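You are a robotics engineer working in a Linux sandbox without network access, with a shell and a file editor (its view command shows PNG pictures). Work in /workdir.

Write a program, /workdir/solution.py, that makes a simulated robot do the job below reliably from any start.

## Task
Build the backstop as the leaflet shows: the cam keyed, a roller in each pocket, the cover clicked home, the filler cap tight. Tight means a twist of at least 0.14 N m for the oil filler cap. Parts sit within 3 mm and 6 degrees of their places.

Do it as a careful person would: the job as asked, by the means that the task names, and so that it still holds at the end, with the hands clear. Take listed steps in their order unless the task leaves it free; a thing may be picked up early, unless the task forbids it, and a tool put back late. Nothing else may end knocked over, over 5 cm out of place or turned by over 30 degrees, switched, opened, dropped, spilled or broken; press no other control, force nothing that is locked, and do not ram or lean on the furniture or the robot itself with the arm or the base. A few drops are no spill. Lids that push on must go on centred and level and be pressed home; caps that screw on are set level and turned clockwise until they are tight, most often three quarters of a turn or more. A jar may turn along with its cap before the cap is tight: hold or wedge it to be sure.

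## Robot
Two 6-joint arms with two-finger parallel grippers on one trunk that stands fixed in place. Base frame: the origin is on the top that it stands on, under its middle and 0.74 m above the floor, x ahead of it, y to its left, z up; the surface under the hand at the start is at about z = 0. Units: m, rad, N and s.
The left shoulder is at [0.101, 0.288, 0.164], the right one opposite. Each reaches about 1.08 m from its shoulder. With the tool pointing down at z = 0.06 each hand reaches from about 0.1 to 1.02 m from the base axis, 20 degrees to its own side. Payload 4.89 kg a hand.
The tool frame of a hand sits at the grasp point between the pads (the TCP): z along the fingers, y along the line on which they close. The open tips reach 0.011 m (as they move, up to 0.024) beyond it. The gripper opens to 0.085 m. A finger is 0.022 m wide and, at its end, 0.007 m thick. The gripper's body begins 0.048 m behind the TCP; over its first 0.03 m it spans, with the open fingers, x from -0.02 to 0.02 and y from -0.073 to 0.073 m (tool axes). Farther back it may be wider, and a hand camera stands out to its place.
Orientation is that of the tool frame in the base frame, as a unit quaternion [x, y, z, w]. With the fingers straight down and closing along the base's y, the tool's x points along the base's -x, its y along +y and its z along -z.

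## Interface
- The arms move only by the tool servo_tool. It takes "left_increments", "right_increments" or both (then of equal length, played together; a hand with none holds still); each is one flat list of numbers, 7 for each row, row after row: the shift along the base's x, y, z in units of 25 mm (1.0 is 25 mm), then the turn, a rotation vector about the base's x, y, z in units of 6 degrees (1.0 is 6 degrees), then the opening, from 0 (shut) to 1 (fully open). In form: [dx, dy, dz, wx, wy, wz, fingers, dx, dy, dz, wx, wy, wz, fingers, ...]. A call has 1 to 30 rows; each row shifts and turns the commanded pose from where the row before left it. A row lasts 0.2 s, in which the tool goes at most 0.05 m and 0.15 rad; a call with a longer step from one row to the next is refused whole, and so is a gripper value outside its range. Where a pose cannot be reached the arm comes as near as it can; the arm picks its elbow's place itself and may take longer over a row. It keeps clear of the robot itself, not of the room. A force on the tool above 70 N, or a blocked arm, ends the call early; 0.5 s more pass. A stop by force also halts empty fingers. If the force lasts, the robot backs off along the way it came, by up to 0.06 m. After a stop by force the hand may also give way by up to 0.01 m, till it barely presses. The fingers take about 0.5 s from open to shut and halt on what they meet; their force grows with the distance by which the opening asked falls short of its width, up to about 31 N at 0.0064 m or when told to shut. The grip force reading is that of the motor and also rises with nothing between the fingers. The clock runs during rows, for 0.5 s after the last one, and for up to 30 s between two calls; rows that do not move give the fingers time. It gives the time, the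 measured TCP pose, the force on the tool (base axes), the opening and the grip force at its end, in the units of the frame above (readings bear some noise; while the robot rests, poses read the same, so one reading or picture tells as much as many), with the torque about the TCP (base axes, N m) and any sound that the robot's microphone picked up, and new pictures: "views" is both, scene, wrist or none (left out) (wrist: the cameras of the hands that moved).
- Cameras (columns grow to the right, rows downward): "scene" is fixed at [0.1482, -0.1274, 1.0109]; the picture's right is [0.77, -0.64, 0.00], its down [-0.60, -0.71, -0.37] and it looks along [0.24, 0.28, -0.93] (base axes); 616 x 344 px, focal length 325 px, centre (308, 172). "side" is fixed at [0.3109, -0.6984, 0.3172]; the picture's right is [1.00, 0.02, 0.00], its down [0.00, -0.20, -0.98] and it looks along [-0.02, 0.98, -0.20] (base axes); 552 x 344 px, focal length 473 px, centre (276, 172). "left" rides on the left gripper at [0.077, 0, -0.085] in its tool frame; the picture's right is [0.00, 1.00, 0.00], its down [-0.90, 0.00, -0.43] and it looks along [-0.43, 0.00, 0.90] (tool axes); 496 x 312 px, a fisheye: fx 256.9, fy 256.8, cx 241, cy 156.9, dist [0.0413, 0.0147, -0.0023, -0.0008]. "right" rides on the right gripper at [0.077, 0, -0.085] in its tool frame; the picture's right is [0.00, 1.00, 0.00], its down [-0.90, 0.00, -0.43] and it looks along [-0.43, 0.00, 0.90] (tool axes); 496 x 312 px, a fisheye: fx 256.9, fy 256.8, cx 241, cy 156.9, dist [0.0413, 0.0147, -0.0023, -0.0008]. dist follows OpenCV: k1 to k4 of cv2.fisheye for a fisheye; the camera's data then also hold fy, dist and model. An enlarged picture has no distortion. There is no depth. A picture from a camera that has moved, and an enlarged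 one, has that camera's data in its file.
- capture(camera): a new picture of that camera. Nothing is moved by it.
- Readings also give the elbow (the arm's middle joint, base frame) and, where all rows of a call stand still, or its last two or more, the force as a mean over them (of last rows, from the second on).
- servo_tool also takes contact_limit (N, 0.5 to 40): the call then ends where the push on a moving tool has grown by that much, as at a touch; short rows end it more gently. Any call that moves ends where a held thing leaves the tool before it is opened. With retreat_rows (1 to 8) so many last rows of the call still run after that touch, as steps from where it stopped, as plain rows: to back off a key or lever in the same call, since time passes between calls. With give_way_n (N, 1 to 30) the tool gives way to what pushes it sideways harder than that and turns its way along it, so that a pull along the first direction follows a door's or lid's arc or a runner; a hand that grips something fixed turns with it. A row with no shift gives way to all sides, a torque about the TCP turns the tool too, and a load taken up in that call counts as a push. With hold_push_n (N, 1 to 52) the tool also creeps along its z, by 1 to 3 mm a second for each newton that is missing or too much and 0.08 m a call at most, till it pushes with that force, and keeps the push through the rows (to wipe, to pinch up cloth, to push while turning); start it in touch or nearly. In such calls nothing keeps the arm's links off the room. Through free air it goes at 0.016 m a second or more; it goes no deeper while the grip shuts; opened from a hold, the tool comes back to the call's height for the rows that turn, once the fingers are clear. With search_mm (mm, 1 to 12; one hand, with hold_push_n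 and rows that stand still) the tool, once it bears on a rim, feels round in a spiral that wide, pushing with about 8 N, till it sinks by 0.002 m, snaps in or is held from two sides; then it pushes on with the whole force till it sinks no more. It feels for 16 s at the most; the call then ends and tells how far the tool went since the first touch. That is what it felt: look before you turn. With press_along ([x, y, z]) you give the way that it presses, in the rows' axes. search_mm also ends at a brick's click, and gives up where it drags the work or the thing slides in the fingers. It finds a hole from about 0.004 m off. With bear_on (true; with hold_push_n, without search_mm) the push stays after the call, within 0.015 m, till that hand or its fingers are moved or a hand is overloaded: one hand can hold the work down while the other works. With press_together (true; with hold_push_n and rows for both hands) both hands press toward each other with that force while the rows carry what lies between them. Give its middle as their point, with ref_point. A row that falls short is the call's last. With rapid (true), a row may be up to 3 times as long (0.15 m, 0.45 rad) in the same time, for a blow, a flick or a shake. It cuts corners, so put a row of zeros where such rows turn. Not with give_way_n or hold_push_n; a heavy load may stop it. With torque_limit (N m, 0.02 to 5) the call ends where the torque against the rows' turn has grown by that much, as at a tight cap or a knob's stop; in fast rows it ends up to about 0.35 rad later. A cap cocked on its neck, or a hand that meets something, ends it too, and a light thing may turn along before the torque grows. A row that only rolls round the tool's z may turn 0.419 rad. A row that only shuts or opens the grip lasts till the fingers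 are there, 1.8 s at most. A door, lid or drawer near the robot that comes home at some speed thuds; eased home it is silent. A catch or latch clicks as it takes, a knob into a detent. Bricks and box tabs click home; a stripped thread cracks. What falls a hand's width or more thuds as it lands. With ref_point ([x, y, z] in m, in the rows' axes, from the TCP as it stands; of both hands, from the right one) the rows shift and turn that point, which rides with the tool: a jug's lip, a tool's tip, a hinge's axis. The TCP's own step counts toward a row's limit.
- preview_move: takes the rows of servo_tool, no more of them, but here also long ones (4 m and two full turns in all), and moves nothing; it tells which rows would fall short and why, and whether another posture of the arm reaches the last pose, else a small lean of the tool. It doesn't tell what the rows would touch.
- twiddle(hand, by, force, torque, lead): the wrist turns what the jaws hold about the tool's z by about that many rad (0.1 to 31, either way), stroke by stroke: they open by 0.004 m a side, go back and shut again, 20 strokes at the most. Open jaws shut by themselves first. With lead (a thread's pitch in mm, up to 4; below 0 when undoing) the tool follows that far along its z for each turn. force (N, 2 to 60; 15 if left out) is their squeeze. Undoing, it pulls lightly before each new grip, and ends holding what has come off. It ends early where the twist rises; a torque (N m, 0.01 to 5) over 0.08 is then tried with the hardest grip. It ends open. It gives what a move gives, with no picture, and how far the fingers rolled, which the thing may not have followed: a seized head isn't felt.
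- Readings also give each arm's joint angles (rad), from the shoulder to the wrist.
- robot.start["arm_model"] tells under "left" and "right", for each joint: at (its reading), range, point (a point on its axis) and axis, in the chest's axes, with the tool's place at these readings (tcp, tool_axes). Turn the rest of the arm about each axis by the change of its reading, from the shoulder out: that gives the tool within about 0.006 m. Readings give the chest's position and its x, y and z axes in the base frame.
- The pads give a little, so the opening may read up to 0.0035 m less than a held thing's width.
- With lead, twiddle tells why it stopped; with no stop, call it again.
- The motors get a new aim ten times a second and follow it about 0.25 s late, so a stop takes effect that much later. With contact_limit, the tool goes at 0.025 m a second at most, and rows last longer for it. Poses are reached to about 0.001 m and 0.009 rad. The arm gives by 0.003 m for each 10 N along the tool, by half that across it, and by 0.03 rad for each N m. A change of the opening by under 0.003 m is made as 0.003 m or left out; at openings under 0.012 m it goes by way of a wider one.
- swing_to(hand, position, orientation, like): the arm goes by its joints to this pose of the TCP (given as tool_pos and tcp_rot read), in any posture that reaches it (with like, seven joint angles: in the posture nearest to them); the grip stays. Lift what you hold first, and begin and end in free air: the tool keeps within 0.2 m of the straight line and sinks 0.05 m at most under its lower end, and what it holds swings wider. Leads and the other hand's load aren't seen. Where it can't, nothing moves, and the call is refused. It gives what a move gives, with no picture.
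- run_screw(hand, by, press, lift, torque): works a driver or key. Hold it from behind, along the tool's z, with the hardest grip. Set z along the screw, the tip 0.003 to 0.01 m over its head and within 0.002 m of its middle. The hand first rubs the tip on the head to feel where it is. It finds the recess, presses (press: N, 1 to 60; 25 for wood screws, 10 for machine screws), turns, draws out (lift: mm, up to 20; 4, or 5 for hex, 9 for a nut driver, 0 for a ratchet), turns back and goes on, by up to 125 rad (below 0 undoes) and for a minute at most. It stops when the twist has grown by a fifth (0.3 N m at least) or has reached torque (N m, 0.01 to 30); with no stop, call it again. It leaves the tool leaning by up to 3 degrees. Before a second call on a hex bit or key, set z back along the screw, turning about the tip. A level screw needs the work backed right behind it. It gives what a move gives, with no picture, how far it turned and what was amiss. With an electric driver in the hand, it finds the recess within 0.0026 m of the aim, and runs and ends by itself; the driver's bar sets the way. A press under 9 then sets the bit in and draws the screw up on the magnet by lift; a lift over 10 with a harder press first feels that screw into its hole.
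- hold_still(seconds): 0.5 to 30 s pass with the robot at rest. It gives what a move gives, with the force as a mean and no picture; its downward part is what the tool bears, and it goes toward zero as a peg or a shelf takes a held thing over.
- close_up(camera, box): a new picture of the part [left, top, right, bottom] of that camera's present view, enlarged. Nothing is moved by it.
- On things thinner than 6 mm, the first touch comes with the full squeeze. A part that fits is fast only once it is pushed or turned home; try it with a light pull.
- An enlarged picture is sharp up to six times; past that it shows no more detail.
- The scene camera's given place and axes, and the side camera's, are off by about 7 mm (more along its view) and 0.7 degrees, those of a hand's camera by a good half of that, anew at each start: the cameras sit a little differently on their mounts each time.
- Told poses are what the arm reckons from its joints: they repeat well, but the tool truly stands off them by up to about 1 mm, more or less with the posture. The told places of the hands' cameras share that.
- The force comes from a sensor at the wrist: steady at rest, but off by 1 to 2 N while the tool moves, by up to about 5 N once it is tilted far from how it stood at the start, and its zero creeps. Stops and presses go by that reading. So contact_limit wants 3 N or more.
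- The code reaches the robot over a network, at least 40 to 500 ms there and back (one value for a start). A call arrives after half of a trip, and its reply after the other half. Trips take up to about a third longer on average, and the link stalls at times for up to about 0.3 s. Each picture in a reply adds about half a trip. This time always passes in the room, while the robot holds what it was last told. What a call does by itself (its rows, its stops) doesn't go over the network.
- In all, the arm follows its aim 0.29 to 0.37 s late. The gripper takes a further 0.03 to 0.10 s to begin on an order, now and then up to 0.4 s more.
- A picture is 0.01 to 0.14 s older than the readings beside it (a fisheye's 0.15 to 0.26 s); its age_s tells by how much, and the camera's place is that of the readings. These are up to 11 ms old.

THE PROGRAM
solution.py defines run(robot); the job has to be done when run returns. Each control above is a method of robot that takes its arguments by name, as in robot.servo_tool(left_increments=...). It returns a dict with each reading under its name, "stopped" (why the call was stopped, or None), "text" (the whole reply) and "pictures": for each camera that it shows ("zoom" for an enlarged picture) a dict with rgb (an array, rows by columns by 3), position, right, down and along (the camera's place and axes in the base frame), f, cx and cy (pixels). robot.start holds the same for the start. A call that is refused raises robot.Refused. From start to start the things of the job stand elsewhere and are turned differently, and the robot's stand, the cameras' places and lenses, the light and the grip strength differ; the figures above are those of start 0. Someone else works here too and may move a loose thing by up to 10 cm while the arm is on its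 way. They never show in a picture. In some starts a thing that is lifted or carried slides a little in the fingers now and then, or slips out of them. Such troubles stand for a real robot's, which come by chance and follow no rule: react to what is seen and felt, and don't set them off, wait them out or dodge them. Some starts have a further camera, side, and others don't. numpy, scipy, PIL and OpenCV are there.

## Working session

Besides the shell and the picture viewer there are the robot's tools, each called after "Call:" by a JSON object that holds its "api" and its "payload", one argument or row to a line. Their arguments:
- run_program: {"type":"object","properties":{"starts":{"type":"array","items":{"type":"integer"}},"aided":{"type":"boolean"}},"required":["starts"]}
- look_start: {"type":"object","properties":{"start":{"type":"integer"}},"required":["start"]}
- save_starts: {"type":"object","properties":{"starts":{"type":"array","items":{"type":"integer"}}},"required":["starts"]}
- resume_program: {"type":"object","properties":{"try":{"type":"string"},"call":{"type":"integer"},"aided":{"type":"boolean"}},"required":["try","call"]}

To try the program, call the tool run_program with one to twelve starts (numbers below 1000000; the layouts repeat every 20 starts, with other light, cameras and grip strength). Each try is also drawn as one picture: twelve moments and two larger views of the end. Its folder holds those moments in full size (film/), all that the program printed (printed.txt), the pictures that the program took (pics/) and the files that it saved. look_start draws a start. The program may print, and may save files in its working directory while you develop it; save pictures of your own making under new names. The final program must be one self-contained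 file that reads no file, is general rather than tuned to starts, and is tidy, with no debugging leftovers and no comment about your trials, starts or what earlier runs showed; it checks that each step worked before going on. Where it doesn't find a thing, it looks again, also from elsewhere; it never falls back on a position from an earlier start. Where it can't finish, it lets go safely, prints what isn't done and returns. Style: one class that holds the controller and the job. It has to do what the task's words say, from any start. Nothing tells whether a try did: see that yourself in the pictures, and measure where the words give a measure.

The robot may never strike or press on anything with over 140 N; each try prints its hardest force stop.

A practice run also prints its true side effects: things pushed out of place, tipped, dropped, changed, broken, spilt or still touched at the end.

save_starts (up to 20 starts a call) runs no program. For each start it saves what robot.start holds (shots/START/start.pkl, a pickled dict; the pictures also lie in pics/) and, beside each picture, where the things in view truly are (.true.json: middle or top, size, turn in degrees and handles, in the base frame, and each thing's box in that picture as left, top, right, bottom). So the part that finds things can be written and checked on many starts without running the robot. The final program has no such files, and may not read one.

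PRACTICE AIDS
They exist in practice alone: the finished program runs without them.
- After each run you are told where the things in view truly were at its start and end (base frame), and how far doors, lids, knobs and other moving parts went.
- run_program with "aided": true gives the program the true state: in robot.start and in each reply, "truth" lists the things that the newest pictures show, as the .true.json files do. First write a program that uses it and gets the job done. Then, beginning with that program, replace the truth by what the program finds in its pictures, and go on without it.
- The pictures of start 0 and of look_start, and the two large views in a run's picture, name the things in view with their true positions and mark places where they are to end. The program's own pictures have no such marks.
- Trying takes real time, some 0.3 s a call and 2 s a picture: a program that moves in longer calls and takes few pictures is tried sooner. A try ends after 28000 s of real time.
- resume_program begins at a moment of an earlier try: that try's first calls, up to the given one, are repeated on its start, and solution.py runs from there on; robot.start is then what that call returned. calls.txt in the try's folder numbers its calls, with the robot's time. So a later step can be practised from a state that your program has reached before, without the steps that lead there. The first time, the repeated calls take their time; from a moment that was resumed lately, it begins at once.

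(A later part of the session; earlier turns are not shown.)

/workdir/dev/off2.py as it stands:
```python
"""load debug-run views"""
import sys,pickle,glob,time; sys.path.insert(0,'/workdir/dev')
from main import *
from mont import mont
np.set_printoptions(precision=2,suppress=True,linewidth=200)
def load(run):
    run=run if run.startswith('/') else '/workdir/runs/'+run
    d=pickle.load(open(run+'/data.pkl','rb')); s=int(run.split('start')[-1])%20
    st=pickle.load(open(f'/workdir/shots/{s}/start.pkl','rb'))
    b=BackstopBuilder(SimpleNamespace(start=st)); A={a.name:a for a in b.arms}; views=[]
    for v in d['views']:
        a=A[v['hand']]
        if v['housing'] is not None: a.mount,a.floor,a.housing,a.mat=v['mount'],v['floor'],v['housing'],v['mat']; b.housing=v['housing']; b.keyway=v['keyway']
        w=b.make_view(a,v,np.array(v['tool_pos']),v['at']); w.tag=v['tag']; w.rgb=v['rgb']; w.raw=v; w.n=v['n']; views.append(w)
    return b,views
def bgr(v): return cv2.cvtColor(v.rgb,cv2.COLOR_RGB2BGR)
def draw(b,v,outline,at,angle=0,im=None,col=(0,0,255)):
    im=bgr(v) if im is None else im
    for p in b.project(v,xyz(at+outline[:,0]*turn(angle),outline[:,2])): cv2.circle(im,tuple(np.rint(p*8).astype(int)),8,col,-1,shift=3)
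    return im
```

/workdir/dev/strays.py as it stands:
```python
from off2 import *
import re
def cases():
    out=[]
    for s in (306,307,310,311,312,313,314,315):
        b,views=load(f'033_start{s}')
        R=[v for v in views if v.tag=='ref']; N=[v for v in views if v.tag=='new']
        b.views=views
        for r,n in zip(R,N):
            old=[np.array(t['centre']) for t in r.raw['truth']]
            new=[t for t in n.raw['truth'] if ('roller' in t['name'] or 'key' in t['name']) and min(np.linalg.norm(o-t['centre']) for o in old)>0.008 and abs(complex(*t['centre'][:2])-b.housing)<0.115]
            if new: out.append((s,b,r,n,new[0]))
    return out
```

View /workdir/pics/m2.png

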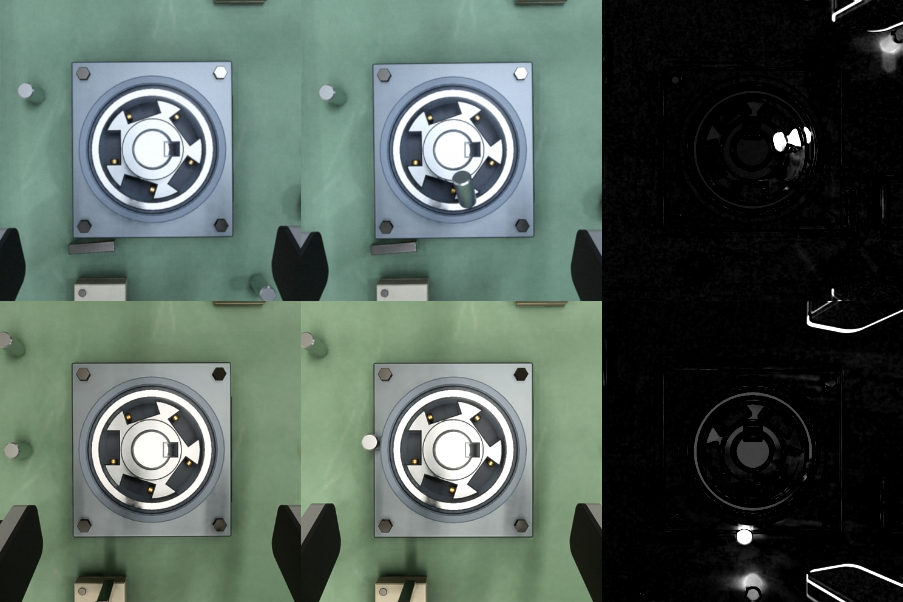

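```bash
cd /workdir/dev; wc -l main.py wrap.py t38.py strays.py; sed -n 1,380p main.py
```

```text
 1073 main.py
  127 wrap.py
   40 t38.py
   13 strays.py
 1253 total
"""Build the backstop: star cam, shaft key, five rollers, cover and oil filler cap.

Places on the bench are complex numbers x + iy in the base frame, heights count from the mat,
lengths are in metres and angles in degrees. Everything is found with the hand cameras, which are
first calibrated on the empty housing.
"""
from collections import namedtuple
from contextlib import suppress
from itertools import islice, product
from types import SimpleNamespace

import cv2
import numpy as np
from scipy import ndimage
from scipy.optimize import least_squares
from scipy.spatial.transform import Rotation

MM = 0.001

# At yaw 0 the camera is on the -x side and the fingers close along y. A tilt turns the tool about
# the closing line; a positive one raises the camera.
Pose = namedtuple("Pose", "at z yaw tilt", defaults=(0.0,))

# A held part is upright when the tool has this tilt; its foot is then so far ahead of the TCP (away
# from the camera) and so far below it.
Hold = namedtuple("Hold", "ahead below tilt")


def turn(angle):
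    """The unit vector at this angle; a product with it turns a place by the angle."""
    return np.exp(1j * np.radians(angle))


def wrap(angle, around=0.0, period=360.0):
    """The equivalent angle that lies nearest to `around`."""
    return (angle - around + period / 2) % period - period / 2 + around


def xyz(at, z):
    return np.stack(np.broadcast_arrays(np.real(at), np.imag(at), np.real(z)), axis=-1)


def orientation(pose):
    return Rotation.from_euler("ZY", [pose.yaw, pose.tilt + 180], degrees=True)


def holding(hold, at, foot, yaw):
    """The pose at which a held part stands upright with its foot at this place and height."""
    return Pose(at - hold.ahead * turn(yaw), foot + hold.below, yaw, hold.tilt)


# An outline is an array of edge points, one (place, normal, height) to a row, given here in mm.
def arc(radius, z, count=48, first=0.0, last=360.0):
    normals = turn(first + (np.arange(count) + 0.5) / count * (last - first))
    return np.c_[radius * MM * normals, normals, np.full(count, z * MM)]


def lines(corners, z, count=6):
    along = (np.arange(count) + 0.5) / count
    return np.vstack([np.c_[(a + (b - a) * along) * MM, np.full(count, 1j * (a - b) / abs(a - b)),
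                            np.full(count, z * MM)] for a, b in zip(corners, corners[1:])])


def square(half, z, count=6):
    return lines([half * (1 + 1j) * 1j ** k for k in range(5)], z, count)


def turned(outline, angle):
    return outline * [turn(angle), turn(angle), 1]


class BackstopBuilder:
    class OutOfReach(RuntimeError):
        """The arm has no way to a pose."""

    class Dropped(RuntimeError):
        """A part has slipped out of the fingers."""

    # The robot.
    FULL_OPENING = 85 * MM
    CAMERA_PITCH = 25.4          # the tilt at which the hand camera looks straight down
    LEAST_SHIFT = 1.5 * MM       # the arm doesn't follow a shorter move
    YAW_RANGE = 160.0            # each way from the middle of the last joint
    STIFFNESS = 2700.0           # of the arm along the tool, in N/m
    CELL = 2 * MM                # of the map of the bench
    MAP_CORNER, MAP_SHAPE = -0.1 - 0.7j, (450, 700)

    # The housing, with the angles counted from the keyway.
    RACE = np.vstack([arc(35.9, 44.5, 60), arc(40.2, 44.5, 60)])
    HOUSING = np.vstack([RACE, arc(11.35, 56, 40)])
    SHAFT_KEYWAY = lines([10.0 + 5.1j, 7.1 + 5.1j, 7.1 - 5.1j, 10.0 - 5.1j], 56)
    KEY_SEAT = 12.2 * MM
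    POCKETS = (36, 108, 180, 252, 324)
    ROLLER_SEAT = (28.55 - 0.8j) * MM
    TIGHT = 0.14                 # the twist asked for the cap, in N m

    # The parts as seen from above.
    CAM_HUB = np.vstack([arc(19.3, 34), arc(13.3, 34, 40, 25, 335)])
    CAM_KEYWAY = lines([13 - 4.9j, 17.4 - 4.9j, 17.4 + 4.9j, 13 + 4.9j], 34, 8)
    CAM_LOBE = np.vstack([lines([22.5 - 13.5j, 30 - 13.5j], 18), lines([22.5 + 10.9j, 31 + 10.9j], 18),
                          arc(33.7, 18, 6, 21, 46)])
    CAM = np.vstack([CAM_HUB, CAM_KEYWAY, *map(turned, [CAM_LOBE] * 5, POCKETS)])
    COVER = np.vstack([arc(6.3, 27, 24), arc(25.6, 27), arc(41.9, 7)])
    KEY_BLOCK = np.vstack([square(19, 16, 10), arc(6.7, 16, 16)])
    KEY_TOP = square(3.5, 40, 8)
    ROLLER_TOP = arc(5.2, 26, 32)

    # width: where the fingers take it; play: how much wider they open; radius: of its footprint;
    # middle: the height of its widest part's middle; hold: how it is taken when it stands. A roller is
    # taken with the fingers' corners, which fit between the cam's hub and the rim.
    PARTS = {name: SimpleNamespace(width=width * MM, play=play * MM, radius=radius * MM, middle=middle * MM,
                                   hold=Hold(ahead * MM, below * MM, tilt))
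             for name, width, play, radius, middle, (ahead, below, tilt) in (
                 ("cam", 40, 14, 35, 9, (0, 43, 0)),
                 ("key", 8, 12, 6, 18, (0, 51, 0)),
                 ("roller", 12, 10, 6, 13, (-4, 45.4, 30)),
                 ("cover", 53, 15, 42, 4, (0, 33, 0)),
                 ("cap", 29, 12, 15, 16, (0, 35, 0)))}

    def __init__(self, robot):
        self.robot = robot
        self.state = robot.start
        self.arms = [self.make_arm("left", 1), self.make_arm("right", -1)]
        self.free = np.zeros(self.MAP_SHAPE, bool)        # cells seen to be bare mat
        self.leaflet = np.full(self.MAP_SHAPE[1], 0.6)    # x of the leaflet's foot for each y
        self.housing = None
        self.keyway = None
        self.stack = 56 * MM                              # the height of the assembly so far
        self.sightings = []                               # where parts may be
        self.misses = []                                  # where a grasp has failed
        self.at_work = self.arms[0]
        self.latched = False                              # whether the cover was last heard to click home

    def make_arm(self, name, side):
        camera = self.state["pictures"][name]
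        axes = np.array([camera["right"], camera["down"], camera["along"]])
        mount = axes @ (camera["position"] - self.state[name + "_tool_pos"])
        arm = SimpleNamespace(name=name, side=side, lens=camera, mount=np.r_[mount, 0, 0, 0],
                              base=complex(*self.state["arm_model"][name]["point"][0][:2]),
                              opening=self.FULL_OPENING, floor=0.0, housing=None, mat=None,
                              load=None, stowed=False)
        self.take_readings(arm)
        return arm

    # ------------------------------------------------------------------ moving

    def call(self, control, **arguments):
        """Use one of the robot's controls, and listen for the cover's catch."""
        self.state = control(**arguments)
        heard = self.state["text"].partition("heard:")[2]
        if "snap" in heard or "pop" in heard:
            self.latched = heard.rfind("snap") > heard.rfind("pop")

    def reading(self, arm, name):
        return np.array(self.state[f"{arm.name}_{name}"])

    def heading(self, arm, at):
        """The yaw at which the last joint is in its middle when the tool is over this place."""
        reach = at - arm.base
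        return np.degrees(np.angle(reach) + arm.side * np.arcsin(min(1.0, 0.133 / abs(reach))))

    def measured(self, arm):
        x, y, z = self.reading(arm, "tool_pos")
        axes = Rotation.from_quat(self.reading(arm, "tcp_rot")).as_matrix()
        yaw = wrap(np.degrees(np.arctan2(-axes[0, 1], axes[1, 1])), self.heading(arm, x + 1j * y))
        return Pose(x + 1j * y, z - arm.floor, yaw, np.degrees(np.arctan2(axes[2, 0], -axes[2, 2])))

    def take_readings(self, arm):
        """Take the measured pose as the commanded one, as the robot does after a stop."""
        arm.pose = self.measured(arm)
        arm.aim = self.reading(arm, "tool_pos"), Rotation.from_quat(self.reading(arm, "tcp_rot"))

    @staticmethod
    def between(start, goal, step, swing):
        """Poses on the straight way to the goal, at most `step` metres and `swing` degrees apart."""
        way = np.hypot(abs(goal.at - start.at), goal.z - start.z) / step
        angle = np.hypot(goal.yaw - start.yaw, goal.tilt - start.tilt) / swing
        count = int(max(way, angle)) + 1
        return [Pose(*(a + (b - a) * k / count for a, b in zip(start, goal))) for k in range(1, count + 1)]

    def rows(self, arm, poses):
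        """The increments that lead through the poses, and the aim that they leave."""
        position, rotation = arm.aim
        points = np.array([xyz(pose.at, pose.z + arm.floor) for pose in poses])
        if np.linalg.norm(points - position, axis=1).max() < self.LEAST_SHIFT:
            points[:] = position
        rows = []
        for goal in zip(points, map(orientation, poses)):
            rows += [*(goal[0] - position) / 0.025, *(goal[1] * rotation.inv()).as_rotvec(degrees=True) / 6,
                     arm.opening / self.FULL_OPENING]
            position, rotation = goal
        return {arm.name + "_increments": [float(value) for value in rows]}, (position, rotation)

    def move(self, arm, *waypoints, step=0.04, swing=7.0, **limits):
        """Go through the waypoints in straight lines. Tells whether the move was stopped."""
        poses = []
        for start, goal in zip((arm.pose,) + waypoints, waypoints):
            poses += self.between(start, goal, step, swing)
        for first in range(0, len(poses), 30):
            batch = poses[first:first + 30]
            rows, arm.aim = self.rows(arm, batch)
            arm.pose = batch[-1]
            self.call(self.robot.servo_tool, **rows, **limits)
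            if self.state["stopped"]:
                self.take_readings(arm)
            if arm.load and not self.holds(arm, arm.load.width):
                arm.load = None
                self.shift(arm, rise=0.03)
                raise self.Dropped("a part slipped out of the fingers")
            if self.state["stopped"]:
                return True
        return False

    def shift(self, arm, rise=0.0, yaw=0.0, **options):
        return self.move(arm, arm.pose._replace(z=arm.pose.z + rise, yaw=arm.pose.yaw + yaw), **options)

    def grip(self, arm, opening):
        arm.opening = opening
        self.move(arm, arm.pose)

    def holds(self, arm, width):
        return abs(self.reading(arm, "opening") - width) < 2.5 * MM

    @staticmethod
    def finger_reach(opening):
        """How far the fingertips lie beyond the TCP."""
        return np.interp(opening, [0.012, 0.04, 0.052, 0.085], [0.024, 0.0223, 0.0203, 0.011])

    def settle(self, arm):
        """Wait till the hand is at rest in free air, and make sure that it is where it was sent."""
        for _ in range(5):
            before = self.reading(arm, "tool_pos")
            self.call(self.robot.hold_still, seconds=0.5)
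            if np.linalg.norm(self.reading(arm, "tool_pos") - before) < 0.4 * MM:
                break
        if np.linalg.norm(self.reading(arm, "tool_pos") - arm.aim[0]) > 4 * MM:
            self.take_readings(arm)
            raise RuntimeError(f"the {arm.name} arm fell short")
        self.trim(arm, 0.3)

    def trim(self, arm, gain):
        """Have the next move make up for a part of the hand's present miss. Gives the level miss."""
        position, rotation = arm.aim
        miss = self.reading(arm, "tool_pos") - position
        twist = (Rotation.from_quat(self.reading(arm, "tcp_rot")) * rotation.inv()).as_rotvec()
        arm.aim = position + gain * miss, Rotation.from_rotvec(gain * twist) * rotation
        return np.hypot(*miss[:2])

    def approach(self, arm, goal):
        """Come down to the goal in short steps, each of which corrects the one before."""
        steps = [goal._replace(z=goal.z + rise * MM) for rise in (8, 6, 4, 2, 0)]
        self.travel(arm, steps[0])
        for pose in steps[1:]:
            self.move(arm, pose, pose)
            if self.trim(arm, 0.6) < 0.3 * MM:
                break

    def lower(self, arm, z, force):
        """Go down to this height unless something bears first. Gives the height reached."""
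        goal = arm.pose._replace(z=z)
        if self.move(arm, goal, step=4 * MM, contact_limit=force):
            arm.pose = goal._replace(z=arm.pose.z)
            arm.aim = xyz(goal.at, arm.pose.z + arm.floor), orientation(goal)
        return self.measured(arm).z

    # ------------------------------------------------------------------ planning

    def cells(self, at):
        index = (at - self.MAP_CORNER) / self.CELL
        return (np.clip(np.rint(index.real), 0, self.MAP_SHAPE[0] - 1).astype(int),
                np.clip(np.rint(index.imag), 0, self.MAP_SHAPE[1] - 1).astype(int))

    def places(self):
        rows, columns = np.indices(self.MAP_SHAPE)
        return self.MAP_CORNER + (rows + 1j * columns) * self.CELL

    def hand_balls(self, arm, pose, opening):
        """The hand, its load and the wrist at this pose as balls: centres and radii."""
        half, tip = opening / 2, self.finger_reach(opening)
        fingers = [(0.007, half + 0.004, tip - 0.004, 0.004), (0.005, half + 0.007, tip - 0.018, 0.007),
                   (0.004, half + 0.011, tip - 0.040, 0.012), (0.005, min(half + 0.03, 0.058), -0.05, 0.015),
                   (0.005, 0.055, -0.08, 0.016)]
        balls = [(a * x, b * y, z, r) for x, y, z, r in fingers for a in (-1, 0, 1) for b in (-1, 1)]
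        balls += [(0, 0, z, 0.042) for z in (-0.11, -0.14, -0.17)]
        balls += [(0.078, 0, -0.1, 0.023), (0, 0, -0.21, 0.055), (0, 0, -0.25, 0.06)]
        if arm.load:
            ahead, below, tilt = arm.load.hold
            foot = xyz(ahead + arm.load.radius * turn(np.arange(8) * 45), -below)
            balls += [(*edge, 0) for edge in orientation(Pose(0, 0, 0, tilt)).inv().apply(foot)]
        balls = np.array(balls)
        rotation = orientation(pose)
        centres = xyz(pose.at, pose.z) + rotation.apply(balls[:, :3])
        wrist = xyz(pose.at, pose.z) + rotation.apply([0, 0, -0.242])
        across = xyz(1j * turn(self.heading(arm, complex(*wrist[:2]))), 0)
        back = np.cross(across, rotation.apply([0, 0, 1]))
        joint = wrist + 0.1 * back / np.linalg.norm(back)
        return np.vstack([centres, joint, joint + 0.133 * arm.side * across]), np.r_[balls[:, 3], 0.055, 0.06]

    def clearance(self, arm, pose, opening, room=None):
        """How far the hand stays from everything. `room` maps the distance to the things on the
        mat; without it the whole bench counts as covered."""
        def gap(beside, above):
            return np.where((beside > 0) & (above > 0), np.hypot(beside, above), np.maximum(beside, above))

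        centres, radii = self.hand_balls(arm, pose, opening)
        at, z = centres[:, 0] + 1j * centres[:, 1], centres[:, 2]
        cells = self.cells(at)
        gaps = [gap(-1.0 if room is None else room[cells], z - 0.04),
                gap(abs(at) - 0.07, z - 0.11),
                np.where(radii > 0.02, z, 1.0),
                np.maximum(z * turn(60).real - (at.real - self.leaflet[cells[1]]) * turn(60).imag, z - 0.27)]
        if self.housing is not None:
            gaps.append(gap(abs(at - self.housing) - 0.049, z - self.stack))
        return (np.min(gaps, axis=0) - radii).min()

    def room(self, ignore=False):
        """The distance of each cell from the nearest thing, negative inside of things."""
        free = self.free | ignore
        return (ndimage.distance_transform_edt(free) - ndimage.distance_transform_edt(~free)) * self.CELL

    def route(self, arm, goal):
        """Waypoints to the goal: up as far as needed, across around the arm's own base, down."""
        start = arm.pose
        nearest = min(0.3, abs(start.at - arm.base), abs(goal.at - arm.base))
        way = [start] + self.between(start, goal, 0.079, 27.9)
        way = [pose._replace(at=arm.base + (pose.at - arm.base) * max(1, nearest / abs(pose.at - arm.base)))
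               for pose in way]
        for height in np.arange(min(start.z, goal.z), 0.4, 0.01):
            lifted = [pose._replace(z=max(pose.z, height)) for pose in way]
            if all(self.clearance(arm, pose, arm.opening) > 0.008 for pose in lifted):
                return lifted[:1] * 2 + lifted[1:] + lifted[-1:] + [goal]
        return [pose._replace(z=max(pose.z, 0.4)) for pose in way] + [goal]

    def travel(self, arm, goal):
        if self.move(arm, *self.route(arm, goal), step=0.027 if arm.load else 0.04):
            raise RuntimeError(f"the {arm.name} arm was stopped on its way")
        self.settle(arm)

    def reachable(self, arm, poses):
        way = self.route(arm, poses[0])[1:] + list(poses[1:])
        reply = self.robot.preview_move(**self.rows(arm, way[-30:])[0])
        return "fall short" not in reply["text"]

    def yaws(self, arm, at, step=7.5):
        return self.heading(arm, at) + np.arange(-self.YAW_RANGE, self.YAW_RANGE + 1, step)

    def choose(self, arm, options, opening, enough, room=None):
        """Of several lists of poses, the reachable one whose last pose has most clearance (more
        than `enough` doesn't count), then least turning."""
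        def merit(poses):
            return (min(enough, self.clearance(arm, poses[-1], opening, room))
                    - 1e-6 * abs(poses[0].yaw - arm.pose.yaw))

        refused = []
        for poses in sorted(options, key=merit, reverse=True):
            if all(abs(poses[0].yaw - other.yaw) + abs(poses[0].tilt - other.tilt) > 40 for other in refused):
                if self.reachable(arm, poses):
                    return poses
                refused.append(poses[0])
        raise self.OutOfReach(f"the {arm.name} arm can't get there")

    def park(self, arm, stowed=False):
        """Put the arm to its side; stowed, it is swung back, so that its shoulder clears the mat."""
        rest = Pose(arm.base + 0.37 * turn(12 * arm.side), 0.36, 0.0)
        swing = [Pose(arm.base + 0.35 * turn(angle * arm.side), 0.67, angle * arm.side)
                 for angle in range(12, 150, 16)]
        if arm.stowed and not stowed:
            self.move(arm, *swing[::-1], rest, step=0.045, swing=8.1)
        elif not arm.stowed:
            if abs(arm.pose.at - rest.at) > 0.01 or abs(arm.pose.z - rest.z) > 0.01:
                self.travel(arm, rest)
            if stowed:
                self.move(arm, *swing, step=0.045, swing=8.1)
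        arm.stowed = stowed

    def make_way(self, arm, at):
        """Get the other arm out of the way of work at this place."""
        self.at_work, other = arm, self.arms[arm is self.arms[0]]
        if not other.stowed:
            self.park(other, stowed=abs(at - other.base) < 0.38)
```

```bash
cd /workdir/dev; sed -n 380,740p main.py
```

```text
            self.park(other, stowed=abs(at - other.base) < 0.38)
        if arm.stowed:
            self.park(arm)

    def arms_for(self, at):
        """The arms that may reach this place, the better one first."""
        able = [arm for arm in self.arms if 0.2 < abs(at - arm.base) < 0.9]
        return sorted(able, key=lambda arm: abs(at - arm.base) + (abs(at - arm.base) < 0.255))

    # ------------------------------------------------------------------ seeing

    def camera_pose(self, arm, at, z, yaw, lean=0.0):
        """The pose that puts the camera here, its view leaning forward by `lean` from straight down."""
        x, y, height = xyz(at, z) - arm.mount[:3] @ self.camera_axes(yaw, lean)
        return Pose(x + 1j * y, height, yaw, self.CAMERA_PITCH - lean)

    @staticmethod
    def camera_axes(yaw, lean):
        return orientation(Pose(0, 0, yaw, -lean)).apply([[0, 1, 0], [-1, 0, 0], [0, 0, 1]])

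    def picture(self, arm, at, z, half):
        """An enlarged picture of what lies within `half` of this point."""
        pose, lens = self.measured(arm), arm.lens
        axes = self.camera_axes(pose.yaw, self.CAMERA_PITCH - pose.tilt)
        ray = axes @ (xyz(at, z) - xyz(pose.at, pose.z)) - arm.mount[:3]
        angle = np.arctan2(np.hypot(*ray[:2]), ray[2])
        offset = lens["f"] * angle * (1 + lens["dist"][0] * angle ** 2) * np.exp(1j * np.arctan2(ray[1], ray[0]))
        size = int(lens["f"] * np.arctan(half / np.linalg.norm(ray)))
        height, width = lens["rgb"].shape[:2]
        u = int(np.clip(lens["cx"] + offset.real, size, width - size))
        v = int(np.clip(lens["cy"] + offset.imag, size, height - size))
        shot = self.robot.close_up(camera=arm.name, box=[u - size, v - size, u + size, v + size])["pictures"]["zoom"]
        return self.make_view(arm, shot, self.reading(arm, "tool_pos"), at)

    @staticmethod
    def make_view(arm, shot, tool, at):
        rgb = shot["rgb"].astype(np.float32)
        logs = np.log(cv2.GaussianBlur(rgb, (0, 0), 1.2) + 6)
        return SimpleNamespace(
            arm=arm, at=at, tool=tool, f=shot["f"], centre=np.array([shot["cx"], shot["cy"]]) - 0.5,
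            axes=Rotation.from_matrix([shot["right"], shot["down"], shot["along"]]).as_matrix(),
            image=cv2.GaussianBlur(np.sqrt(rgb + 4), (0, 0), 0.8),
            chroma=logs[..., 1] - logs[..., 0] + 1j * (logs[..., 1] - logs[..., 2]))

    def look_down(self, arm, at, half):
        """A picture from straight above, past the open fingers."""
        self.grip(arm, max(arm.opening, 0.06))
        options = [[self.camera_pose(arm, at, 0.25, yaw)] for yaw in self.yaws(arm, at, 15)[1:-1]]
        self.travel(arm, self.choose(arm, options, arm.opening, 0.03)[0])
        return self.picture(arm, at, 0.025, half)

    @staticmethod
    def project(view, points, mount=None):
        mount = view.arm.mount if mount is None else mount
        rays = (points + [0, 0, view.arm.floor] - view.tool) @ view.axes.T - mount[:3]
        rays = rays @ Rotation.from_rotvec(mount[3:]).as_matrix().T
        return view.centre + view.f * rays[..., :2] / rays[..., 2:]

    def sample(self, view, layer, places, z, outside=None):
        """The values of a layer of the picture at these places, taken to be at this height."""
        pixels = self.project(view, xyz(np.atleast_2d(places), z)).astype(np.float32)
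        border = cv2.BORDER_REPLICATE if outside is None else cv2.BORDER_CONSTANT
        return cv2.remap(layer.astype(np.float32), pixels[..., 0], pixels[..., 1], cv2.INTER_LINEAR,
                         borderMode=border, borderValue=outside or 0)

    @staticmethod
    def grid(at, count, step):
        ticks = np.arange(-count, count + 1) * step
        return at + ticks[:, None] + 1j * ticks

    @staticmethod
    def is_mat(view):
        relative = view.chroma / view.arm.mat
        return (relative.real > 0.55) & (relative.real < 1.9) & (abs(relative.imag) < 0.45)

    def mat_around(self, view, at, radius, z):
        """The share of a ring round this place that shows bare mat."""
        return self.sample(view, self.is_mat(view), at + radius * turn(np.arange(36) * 10), z, 0).mean()

    def matches(self, view, outline, at, half, step, least, angles=(0,)):
        """Where edges in the picture run along the outline: (share, place, angle), best first."""
        margin, count = int(abs(outline[:, 0]).max() / step) + 2, int(half / step)
        scores = 0
        for z in np.unique(outline[:, 2]):
            image = self.sample(view, view.image, self.grid(at, count + margin, step), z)
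            slopes = (cv2.Sobel(image, cv2.CV_32F, 0, 1) + 1j * cv2.Sobel(image, cv2.CV_32F, 1, 0)) / 8
            edges = (slopes ** 2).mean(axis=2)          # squared, so dark on light counts as light on dark
            edges /= abs(edges) + max(0.01, 6 * np.median(abs(edges)))
            edges = cv2.GaussianBlur(np.dstack([edges.real, edges.imag]).astype(np.float32), (0, 0), 0.7)
            level = []
            for angle in angles:
                places, normals, _ = turned(outline[outline[:, 2] == z], angle).T
                pattern = np.zeros((2 * margin + 1, 2 * margin + 1, 2), np.float32)
                cells = tuple(np.rint(xyz(places, 0).T[:2] / step).astype(int) + margin)
                np.add.at(pattern, cells, xyz(normals ** 2, 0)[:, :2])
                level.append(cv2.matchTemplate(edges, pattern, cv2.TM_CCORR))
            scores = scores + np.array(level) / len(outline)
        best, places = scores.max(axis=0), self.grid(at, count, step)
        peaks = (best == ndimage.maximum_filter(best, int(0.012 / step))) & (best > least)
        found = zip(best[peaks], places[peaks], np.array(angles)[scores.argmax(axis=0)][peaks])
        return sorted(found, key=lambda match: -match[0])

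    def find_edges(self, view, places, normals, heights, reach):
        """The strongest edge within `reach` pixels of each point: its pixel and the outline's
        normal there, which is zero where no edge was found."""
        pixels = self.project(view, xyz(places, heights))
        along = self.project(view, xyz(places + 0.1j * MM * normals, heights)) - pixels
        across = along[:, ::-1] * [1, -1] / np.linalg.norm(along, axis=1)[:, None]
        steps = np.arange(-reach - 1, reach + 1.1, 0.5)
        u, v = (pixels[:, None] + across[:, None] * steps[:, None]).transpose(2, 0, 1)
        profile = np.array([ndimage.map_coordinates(view.image[..., k], [v, u], order=1, mode="nearest")
                            for k in range(3)])
        slope = np.sqrt(((profile[..., 2:] - profile[..., :-2]) ** 2).mean(axis=0))
        peak = slope[:, 1:-1].argmax(axis=1) + 1
        before, top, after = (slope[np.arange(len(peak)), peak + k] for k in (-1, 0, 1))
        offset = steps[peak + 1] + np.clip(0.25 * (before - after) / np.minimum(before - 2 * top + after, -1e-9),
                                           -0.5, 0.5)
        found = (top > 0.2) & (top >= before) & (top >= after)
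        return pixels + across * offset[:, None], across * found[:, None]

    def fit(self, view, outline, at, angle=0.0):
        """Refine a match on the edges: the place, the angle, and the share of points that fit."""
        places, normals, heights = outline.T
        guess = np.array([at.real, at.imag, angle])

        def laid(x):
            return complex(*x[:2]) + places * turn(x[2])

        def misses(x):
            return ((self.project(view, xyz(laid(x), heights)) - pixels) * across).sum(axis=1)

        for reach in (4, 2.5, 1.5):
            pixels, across = self.find_edges(view, laid(guess), normals * turn(guess[2]), heights, reach)
            guess = least_squares(lambda x: np.r_[misses(x), (x - guess) * [10, 10, 0.2]], guess,
                                  loss="soft_l1", f_scale=0.5, x_scale=[MM, MM, 2]).x
        return complex(*guess[:2]), guess[2], np.mean(across.any(axis=1) & (abs(misses(guess)) < 1.2))

    def calibrate(self, arm):
        """Find how the camera really sits on this hand, and where this arm finds the housing."""
        self.make_way(arm, self.housing)
        views = []
        for yaw, lean, aside in ((90, 0, 0), (90, 20, -0.06), (0, 0, 0.07j), (0, 0, 0), (0, 0, -0.07j),
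                                 (-90, 20, -0.06), (-90, 0, 0)):
            yaw *= arm.side
            x, y, z = xyz(self.housing + aside, 0.045) - 0.205 * self.camera_axes(yaw, lean)[2]
            self.travel(arm, self.camera_pose(arm, x + 1j * y, z, yaw, lean))
            views.append(self.picture(arm, self.housing, 0.045, 0.066))
        self.fit_mount(arm, views)
        return views

    def fit_mount(self, arm, views):
        places, normals, heights = self.HOUSING.T
        rough = [max(((share, at, lift) for lift in np.arange(-12, 13, 3) * MM for share, at, _
                      in self.matches(view, self.HOUSING + [0, 0, lift], self.housing, 0.025, 0.5 * MM, 0.35)),
                     key=lambda match: match[0], default=None) for view in views]
        seen = [self.project(view, xyz(match[1] + places, heights + match[2]))
                for view, match in zip(views, rough) if match]
        views = [view for view, match in zip(views, rough) if match]
        if len(views) < 5:
            raise RuntimeError("the housing can't be made out")
        start = np.r_[arm.mount, self.housing.real, self.housing.imag, 0]

        def pixels(view, x):
            return self.project(view, xyz(complex(*x[6:8]) + places, heights + x[8]), x[:6])

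        def solve(misses, guess):
            weights = np.array([100] * 3 + [300] * 3 + [0, 0, 1000])
            return least_squares(lambda x: np.concatenate(misses(x) + [(x - start) * weights]), guess,
                                 loss="soft_l1", f_scale=0.4, x_scale=MM).x

        def edge_misses(x):
            return [((pixels(view, x) - found) * across).sum(axis=1) for view, (found, across) in zip(views, edges)]

        best = solve(lambda x: [(pixels(view, x) - at)[::10].ravel() for view, at in zip(views, seen)], start)
        for reach in (4, 3, 2, 2):
            arm.mount = best[:6]
            edges = [self.find_edges(view, complex(*best[6:8]) + places, normals, heights + best[8], reach)
                     for view in views]
            best = solve(edge_misses, best)
        fitting = [across.any(axis=1) & (abs(miss) < 1.2) for miss, (_, across) in zip(edge_misses(best), edges)]
        if np.mean(fitting) < 0.6:
            raise RuntimeError(f"the {arm.name} camera can't be calibrated")
        arm.mount, arm.housing, arm.floor = best[:6], complex(*best[6:8]), best[8]
        arm.pose = arm.pose._replace(z=arm.pose.z - arm.floor)

    def find_keyway(self, views):
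        """The direction of the shaft's keyway, from the pictures taken straight above it."""
        angles = []
        for view in views:
            found = self.matches(view, self.SHAFT_KEYWAY, view.arm.housing, 0.25 * MM, 0.2 * MM, 0.4, range(0, 360, 2))
            if found:
                outline = np.vstack([self.SHAFT_KEYWAY, arc(11.35, 56, 40, 35, 325)])
                angles.append(self.fit(view, outline, *found[0][1:])[1])
        if not angles:
            raise RuntimeError("the shaft's keyway can't be made out")
        middle = min(angles, key=lambda angle: abs(wrap(np.array(angles) - angle)).sum())
        return np.median(wrap(np.array(angles), middle))

    # ------------------------------------------------------------------ finding the parts

    def update_map(self, view):
        mat = self.sample(view, self.is_mat(view), self.places(), 0.02, outside=-9)
        self.free = np.where(mat < 0, self.free, mat > 0.5)
        return mat > 0.5

    def small_things(self, view, half):
        """Things as thin as a roller or the key, even where they touch larger ones:
        (place, length, direction)."""
        step = 0.5 * MM
        places = self.grid(view.at, int(half / step), step)
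        mat = self.sample(view, self.is_mat(view), places, 0.012, outside=-9)
        solid = (mat < 0.5).astype(np.uint8)

        def opened(mask, size):
            return cv2.morphologyEx(mask, cv2.MORPH_OPEN, cv2.getStructuringElement(cv2.MORPH_ELLIPSE, (size, size)))

        thick = cv2.morphologyEx(opened(solid, 33) | (mat < 0), cv2.MORPH_CLOSE, np.ones((9, 9), np.uint8))
        labels, count = ndimage.label(opened(solid & ~cv2.dilate(thick, np.ones((3, 3), np.uint8)), 9))
        things = []
        for label in range(1, count + 1):
            points = places[labels == label]
            direction = np.angle(np.sum((points - points.mean()) ** 2), deg=True) / 2
            local = (points - points.mean()) / turn(direction)
            length, width = np.ptp(local.real), np.ptp(local.imag)
            at = points.mean() + (local.real.max() + local.real.min()) / 2 * turn(direction)
            if 5.5 * MM < length < 42 * MM and width < 14 * MM and self.mat_around(
                    view, at, length / 2 + 4 * MM, 0.012) > 0.45:
                things.append((at, length, direction))
        return things

    def red_things(self, view, half):
        """Red patches of the cap's size that lie on the mat: their places and their points."""
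        step = 0.4 * MM
        places = self.grid(view.at, int(half / step), step)
        red = self.sample(view, view.chroma.real, places, 0.022, outside=0) < -0.3
        labels, count = ndimage.label(ndimage.binary_fill_holes(red))
        things = []
        for label in range(1, count + 1):
            patch = labels == label
            at = places[patch].mean()
            if (300 < patch.sum() * (step / MM) ** 2 < 1100 and abs(places[patch] - at).max() < 26 * MM
                    and self.mat_around(view, at, 21 * MM, 0.022) > 0.3):
                things.append((at, places[patch], places[patch & ~red]))
        return things

    def spot(self, view, half=0.2):
        """Note what may be parts in a wide picture."""
        seen = []
        for name, outline, least, radius, angles in (("cam", self.CAM_HUB, 0.6, 39 * MM, (0,)),
                                                     ("cover", self.COVER, 0.55, 46 * MM, (0,)),
                                                     ("key", self.KEY_BLOCK, 0.75, 31 * MM, range(0, 90, 10)),
                                                     ("roller", self.ROLLER_TOP, 0.8, 10 * MM, (0,))):
            seen += [(name, at, share) for share, at, _ in self.matches(view, outline, view.at, half, MM, least, angles)
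                     if self.mat_around(view, at, radius, 0.02) > 0.45]
        seen += [("cap", at, 1.0) for at, _, _ in self.red_things(view, half)]
        round_tops = [at for name, at, _ in seen if name == "roller"]
        for at, length, _ in self.small_things(view, half):
            if all(abs(at - top) > 12 * MM for top in round_tops):
                seen += [("roller", at, 0.6 if 10 * MM < length < 15 * MM or 20 * MM < length < 30 * MM else 0.3),
                         ("key", at, 0.7 if length > 30 * MM else 0.3)]
        for name, at, share in seen:
            if self.on_bench(at):
                self.expect(name, at, share)

    def on_bench(self, at):
        """Whether this place lies on the mat, short of the leaflet and off the robot's own feet."""
        outline = cv2.convexHull(np.float32(np.argwhere(ndimage.binary_erosion(self.free, iterations=3))))
        row, column = self.cells(at)
        return (cv2.pointPolygonTest(outline, (float(row), float(column)), True) > 2
                and at.real < self.leaflet[column] + 0.01
                and abs(at) > 0.07 and all(abs(at - arm.base) > 0.1 for arm in self.arms))

    def expect(self, name, at, share):
        self.sightings.append(SimpleNamespace(name=name, at=at, share=share))

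    def wide_look(self, arm, at, camera, yaw):
        self.make_way(arm, at)
        pose = self.camera_pose(arm, camera, 0.46, yaw)
        if not self.reachable(arm, [pose]):
            return None
        self.grip(arm, self.FULL_OPENING)
        self.travel(arm, pose)
        return self.picture(arm, at, 0.0, 0.185)

    def survey(self, near_bases=False):
        """Wide pictures of the mat. What lies under an arm's shoulder only the other arm sees."""
        views = []
        for arm in self.arms:
            if near_bases:
                tiles = [(0.2 - 0.33j, 0.22 - 0.24j, 0), (0.3, 0.3 + 0.07j, 90), (0.45 + 0.5j, 0.44 + 0.55j, 90)]
            else:
                tiles = [(0.42 + 0.36j, 0.44 + 0.43j, 90), (0.45 + 0.11j, 0.44 + 0.18j, 90), (0.17 + 0.11j, 0.24 + 0.18j, 90)]
            for at, camera, yaw in tiles:
                at, camera = (place if arm.side > 0 else np.conj(place) for place in (at, camera))
                views.append(self.wide_look(arm, at, camera, yaw * arm.side))
        return [view for view in views if view]

    def search(self, name):
        """Places where the part may be, the likeliest first. When they run out it looks over the mat
        again, then from other places, and at last at whatever is faintly like the part."""
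        for least, near_bases in product((0.5, 0.0), (None, False, True)):
            for view in [] if near_bases is None else self.survey(near_bases):
                self.update_map(view)
                self.spot(view)
            while candidates := [seen for seen in self.sightings if seen.name == name and seen.share > least]:
                best = max(candidates, key=lambda seen: round(seen.share, 1) + 0.01 * seen.at.imag)
                self.forget(name, best.at)
                yield best.at

    def forget(self, name, at):
        self.sightings = [seen for seen in self.sightings if seen.name != name or abs(seen.at - at) > 15 * MM]

    def measure(self, name, view, half):
        """The part nearest to the middle of a close picture, or None. Its angle is that of the cam's
        keyway or the key's side; of a part that has tipped over by `tip`, the way its top points."""
        def part(at, angle=0.0, tip=0.0, foot=0.0):
            return SimpleNamespace(name=name, at=at, angle=angle, tip=tip, foot=foot)

        found = []
        if name == "cam":
            for _, at, _ in self.matches(view, self.CAM_HUB, view.at, half, 0.4 * MM, 0.55)[:2]:
                for _, at, angle in self.matches(view, self.CAM, at, MM, 0.4 * MM, 0.55, range(0, 360, 2))[:1]:
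                    at, angle, share = self.fit(view, self.CAM, at, angle)
                    if share > 0.6:
                        found.append(part(at, angle))
        elif name == "cover":
            for _, at, _ in self.matches(view, self.COVER, view.at, half, 0.4 * MM, 0.55)[:1]:
                found.append(part(self.fit(view, self.COVER, at)[0]))
        elif name == "cap":
            for at, _, lettering in self.red_things(view, half + 20 * MM):
                if len(lettering) > 100:
                    corners = cv2.boxPoints(cv2.minAreaRect(np.float32(xyz(lettering / MM, 0)[:, :2])))
                    offset = complex(*corners.mean(axis=0)) * MM - at
                    found.append(part(at, np.angle(offset, deg=True), 41.0) if abs(offset) > 2.5 * MM else part(at))
        else:
            length = 2 * self.PARTS[name].middle
            found = [part(at, direction, 90.0) for at, size, direction in self.small_things(view, half + 25 * MM)
                     if abs(size - length) < 3.5 * MM]
            lying = [other.at for other in found]
            outline, angles = (self.KEY_TOP, range(0, 90, 5)) if name == "key" else (self.ROLLER_TOP, (0,))
            for _, at, angle in self.matches(view, outline, view.at, half, 0.25 * MM, 0.55, angles):
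                at, angle, share = self.fit(view, outline, at, angle)
                on_mat = self.mat_around(view, at, 10 * MM, 0.025) > 0.45
                in_block = name == "key" and self.matches(view, arc(6.7, 16), at, 3 * MM, 0.25 * MM, 0.5)
                least = 0.85 if any(abs(at - other) < length / 2 for other in lying) else 0.65
                if share > least and (on_mat or in_block):
                    found.append(part(at, angle, foot=0.0 if on_mat else 4 * MM))
        return min(found, key=lambda part: abs(part.at - view.at), default=None)

    def inspect(self, arm, name, at):
        """Look at a part from straight above it. Gives the part, or None if it isn't there."""
        part = self.PARTS[name]
        self.make_way(arm, at)
        arm.opening = max(part.width + part.play, 0.06)
        for _ in range(3):
            view = self.look_down(arm, at, max(0.05, part.radius + 0.028))
            self.update_map(view)
            found = self.measure(name, view, 0.025)
            if found is None or abs(found.at - at) < 6 * MM:
                break
            at = found.at
```

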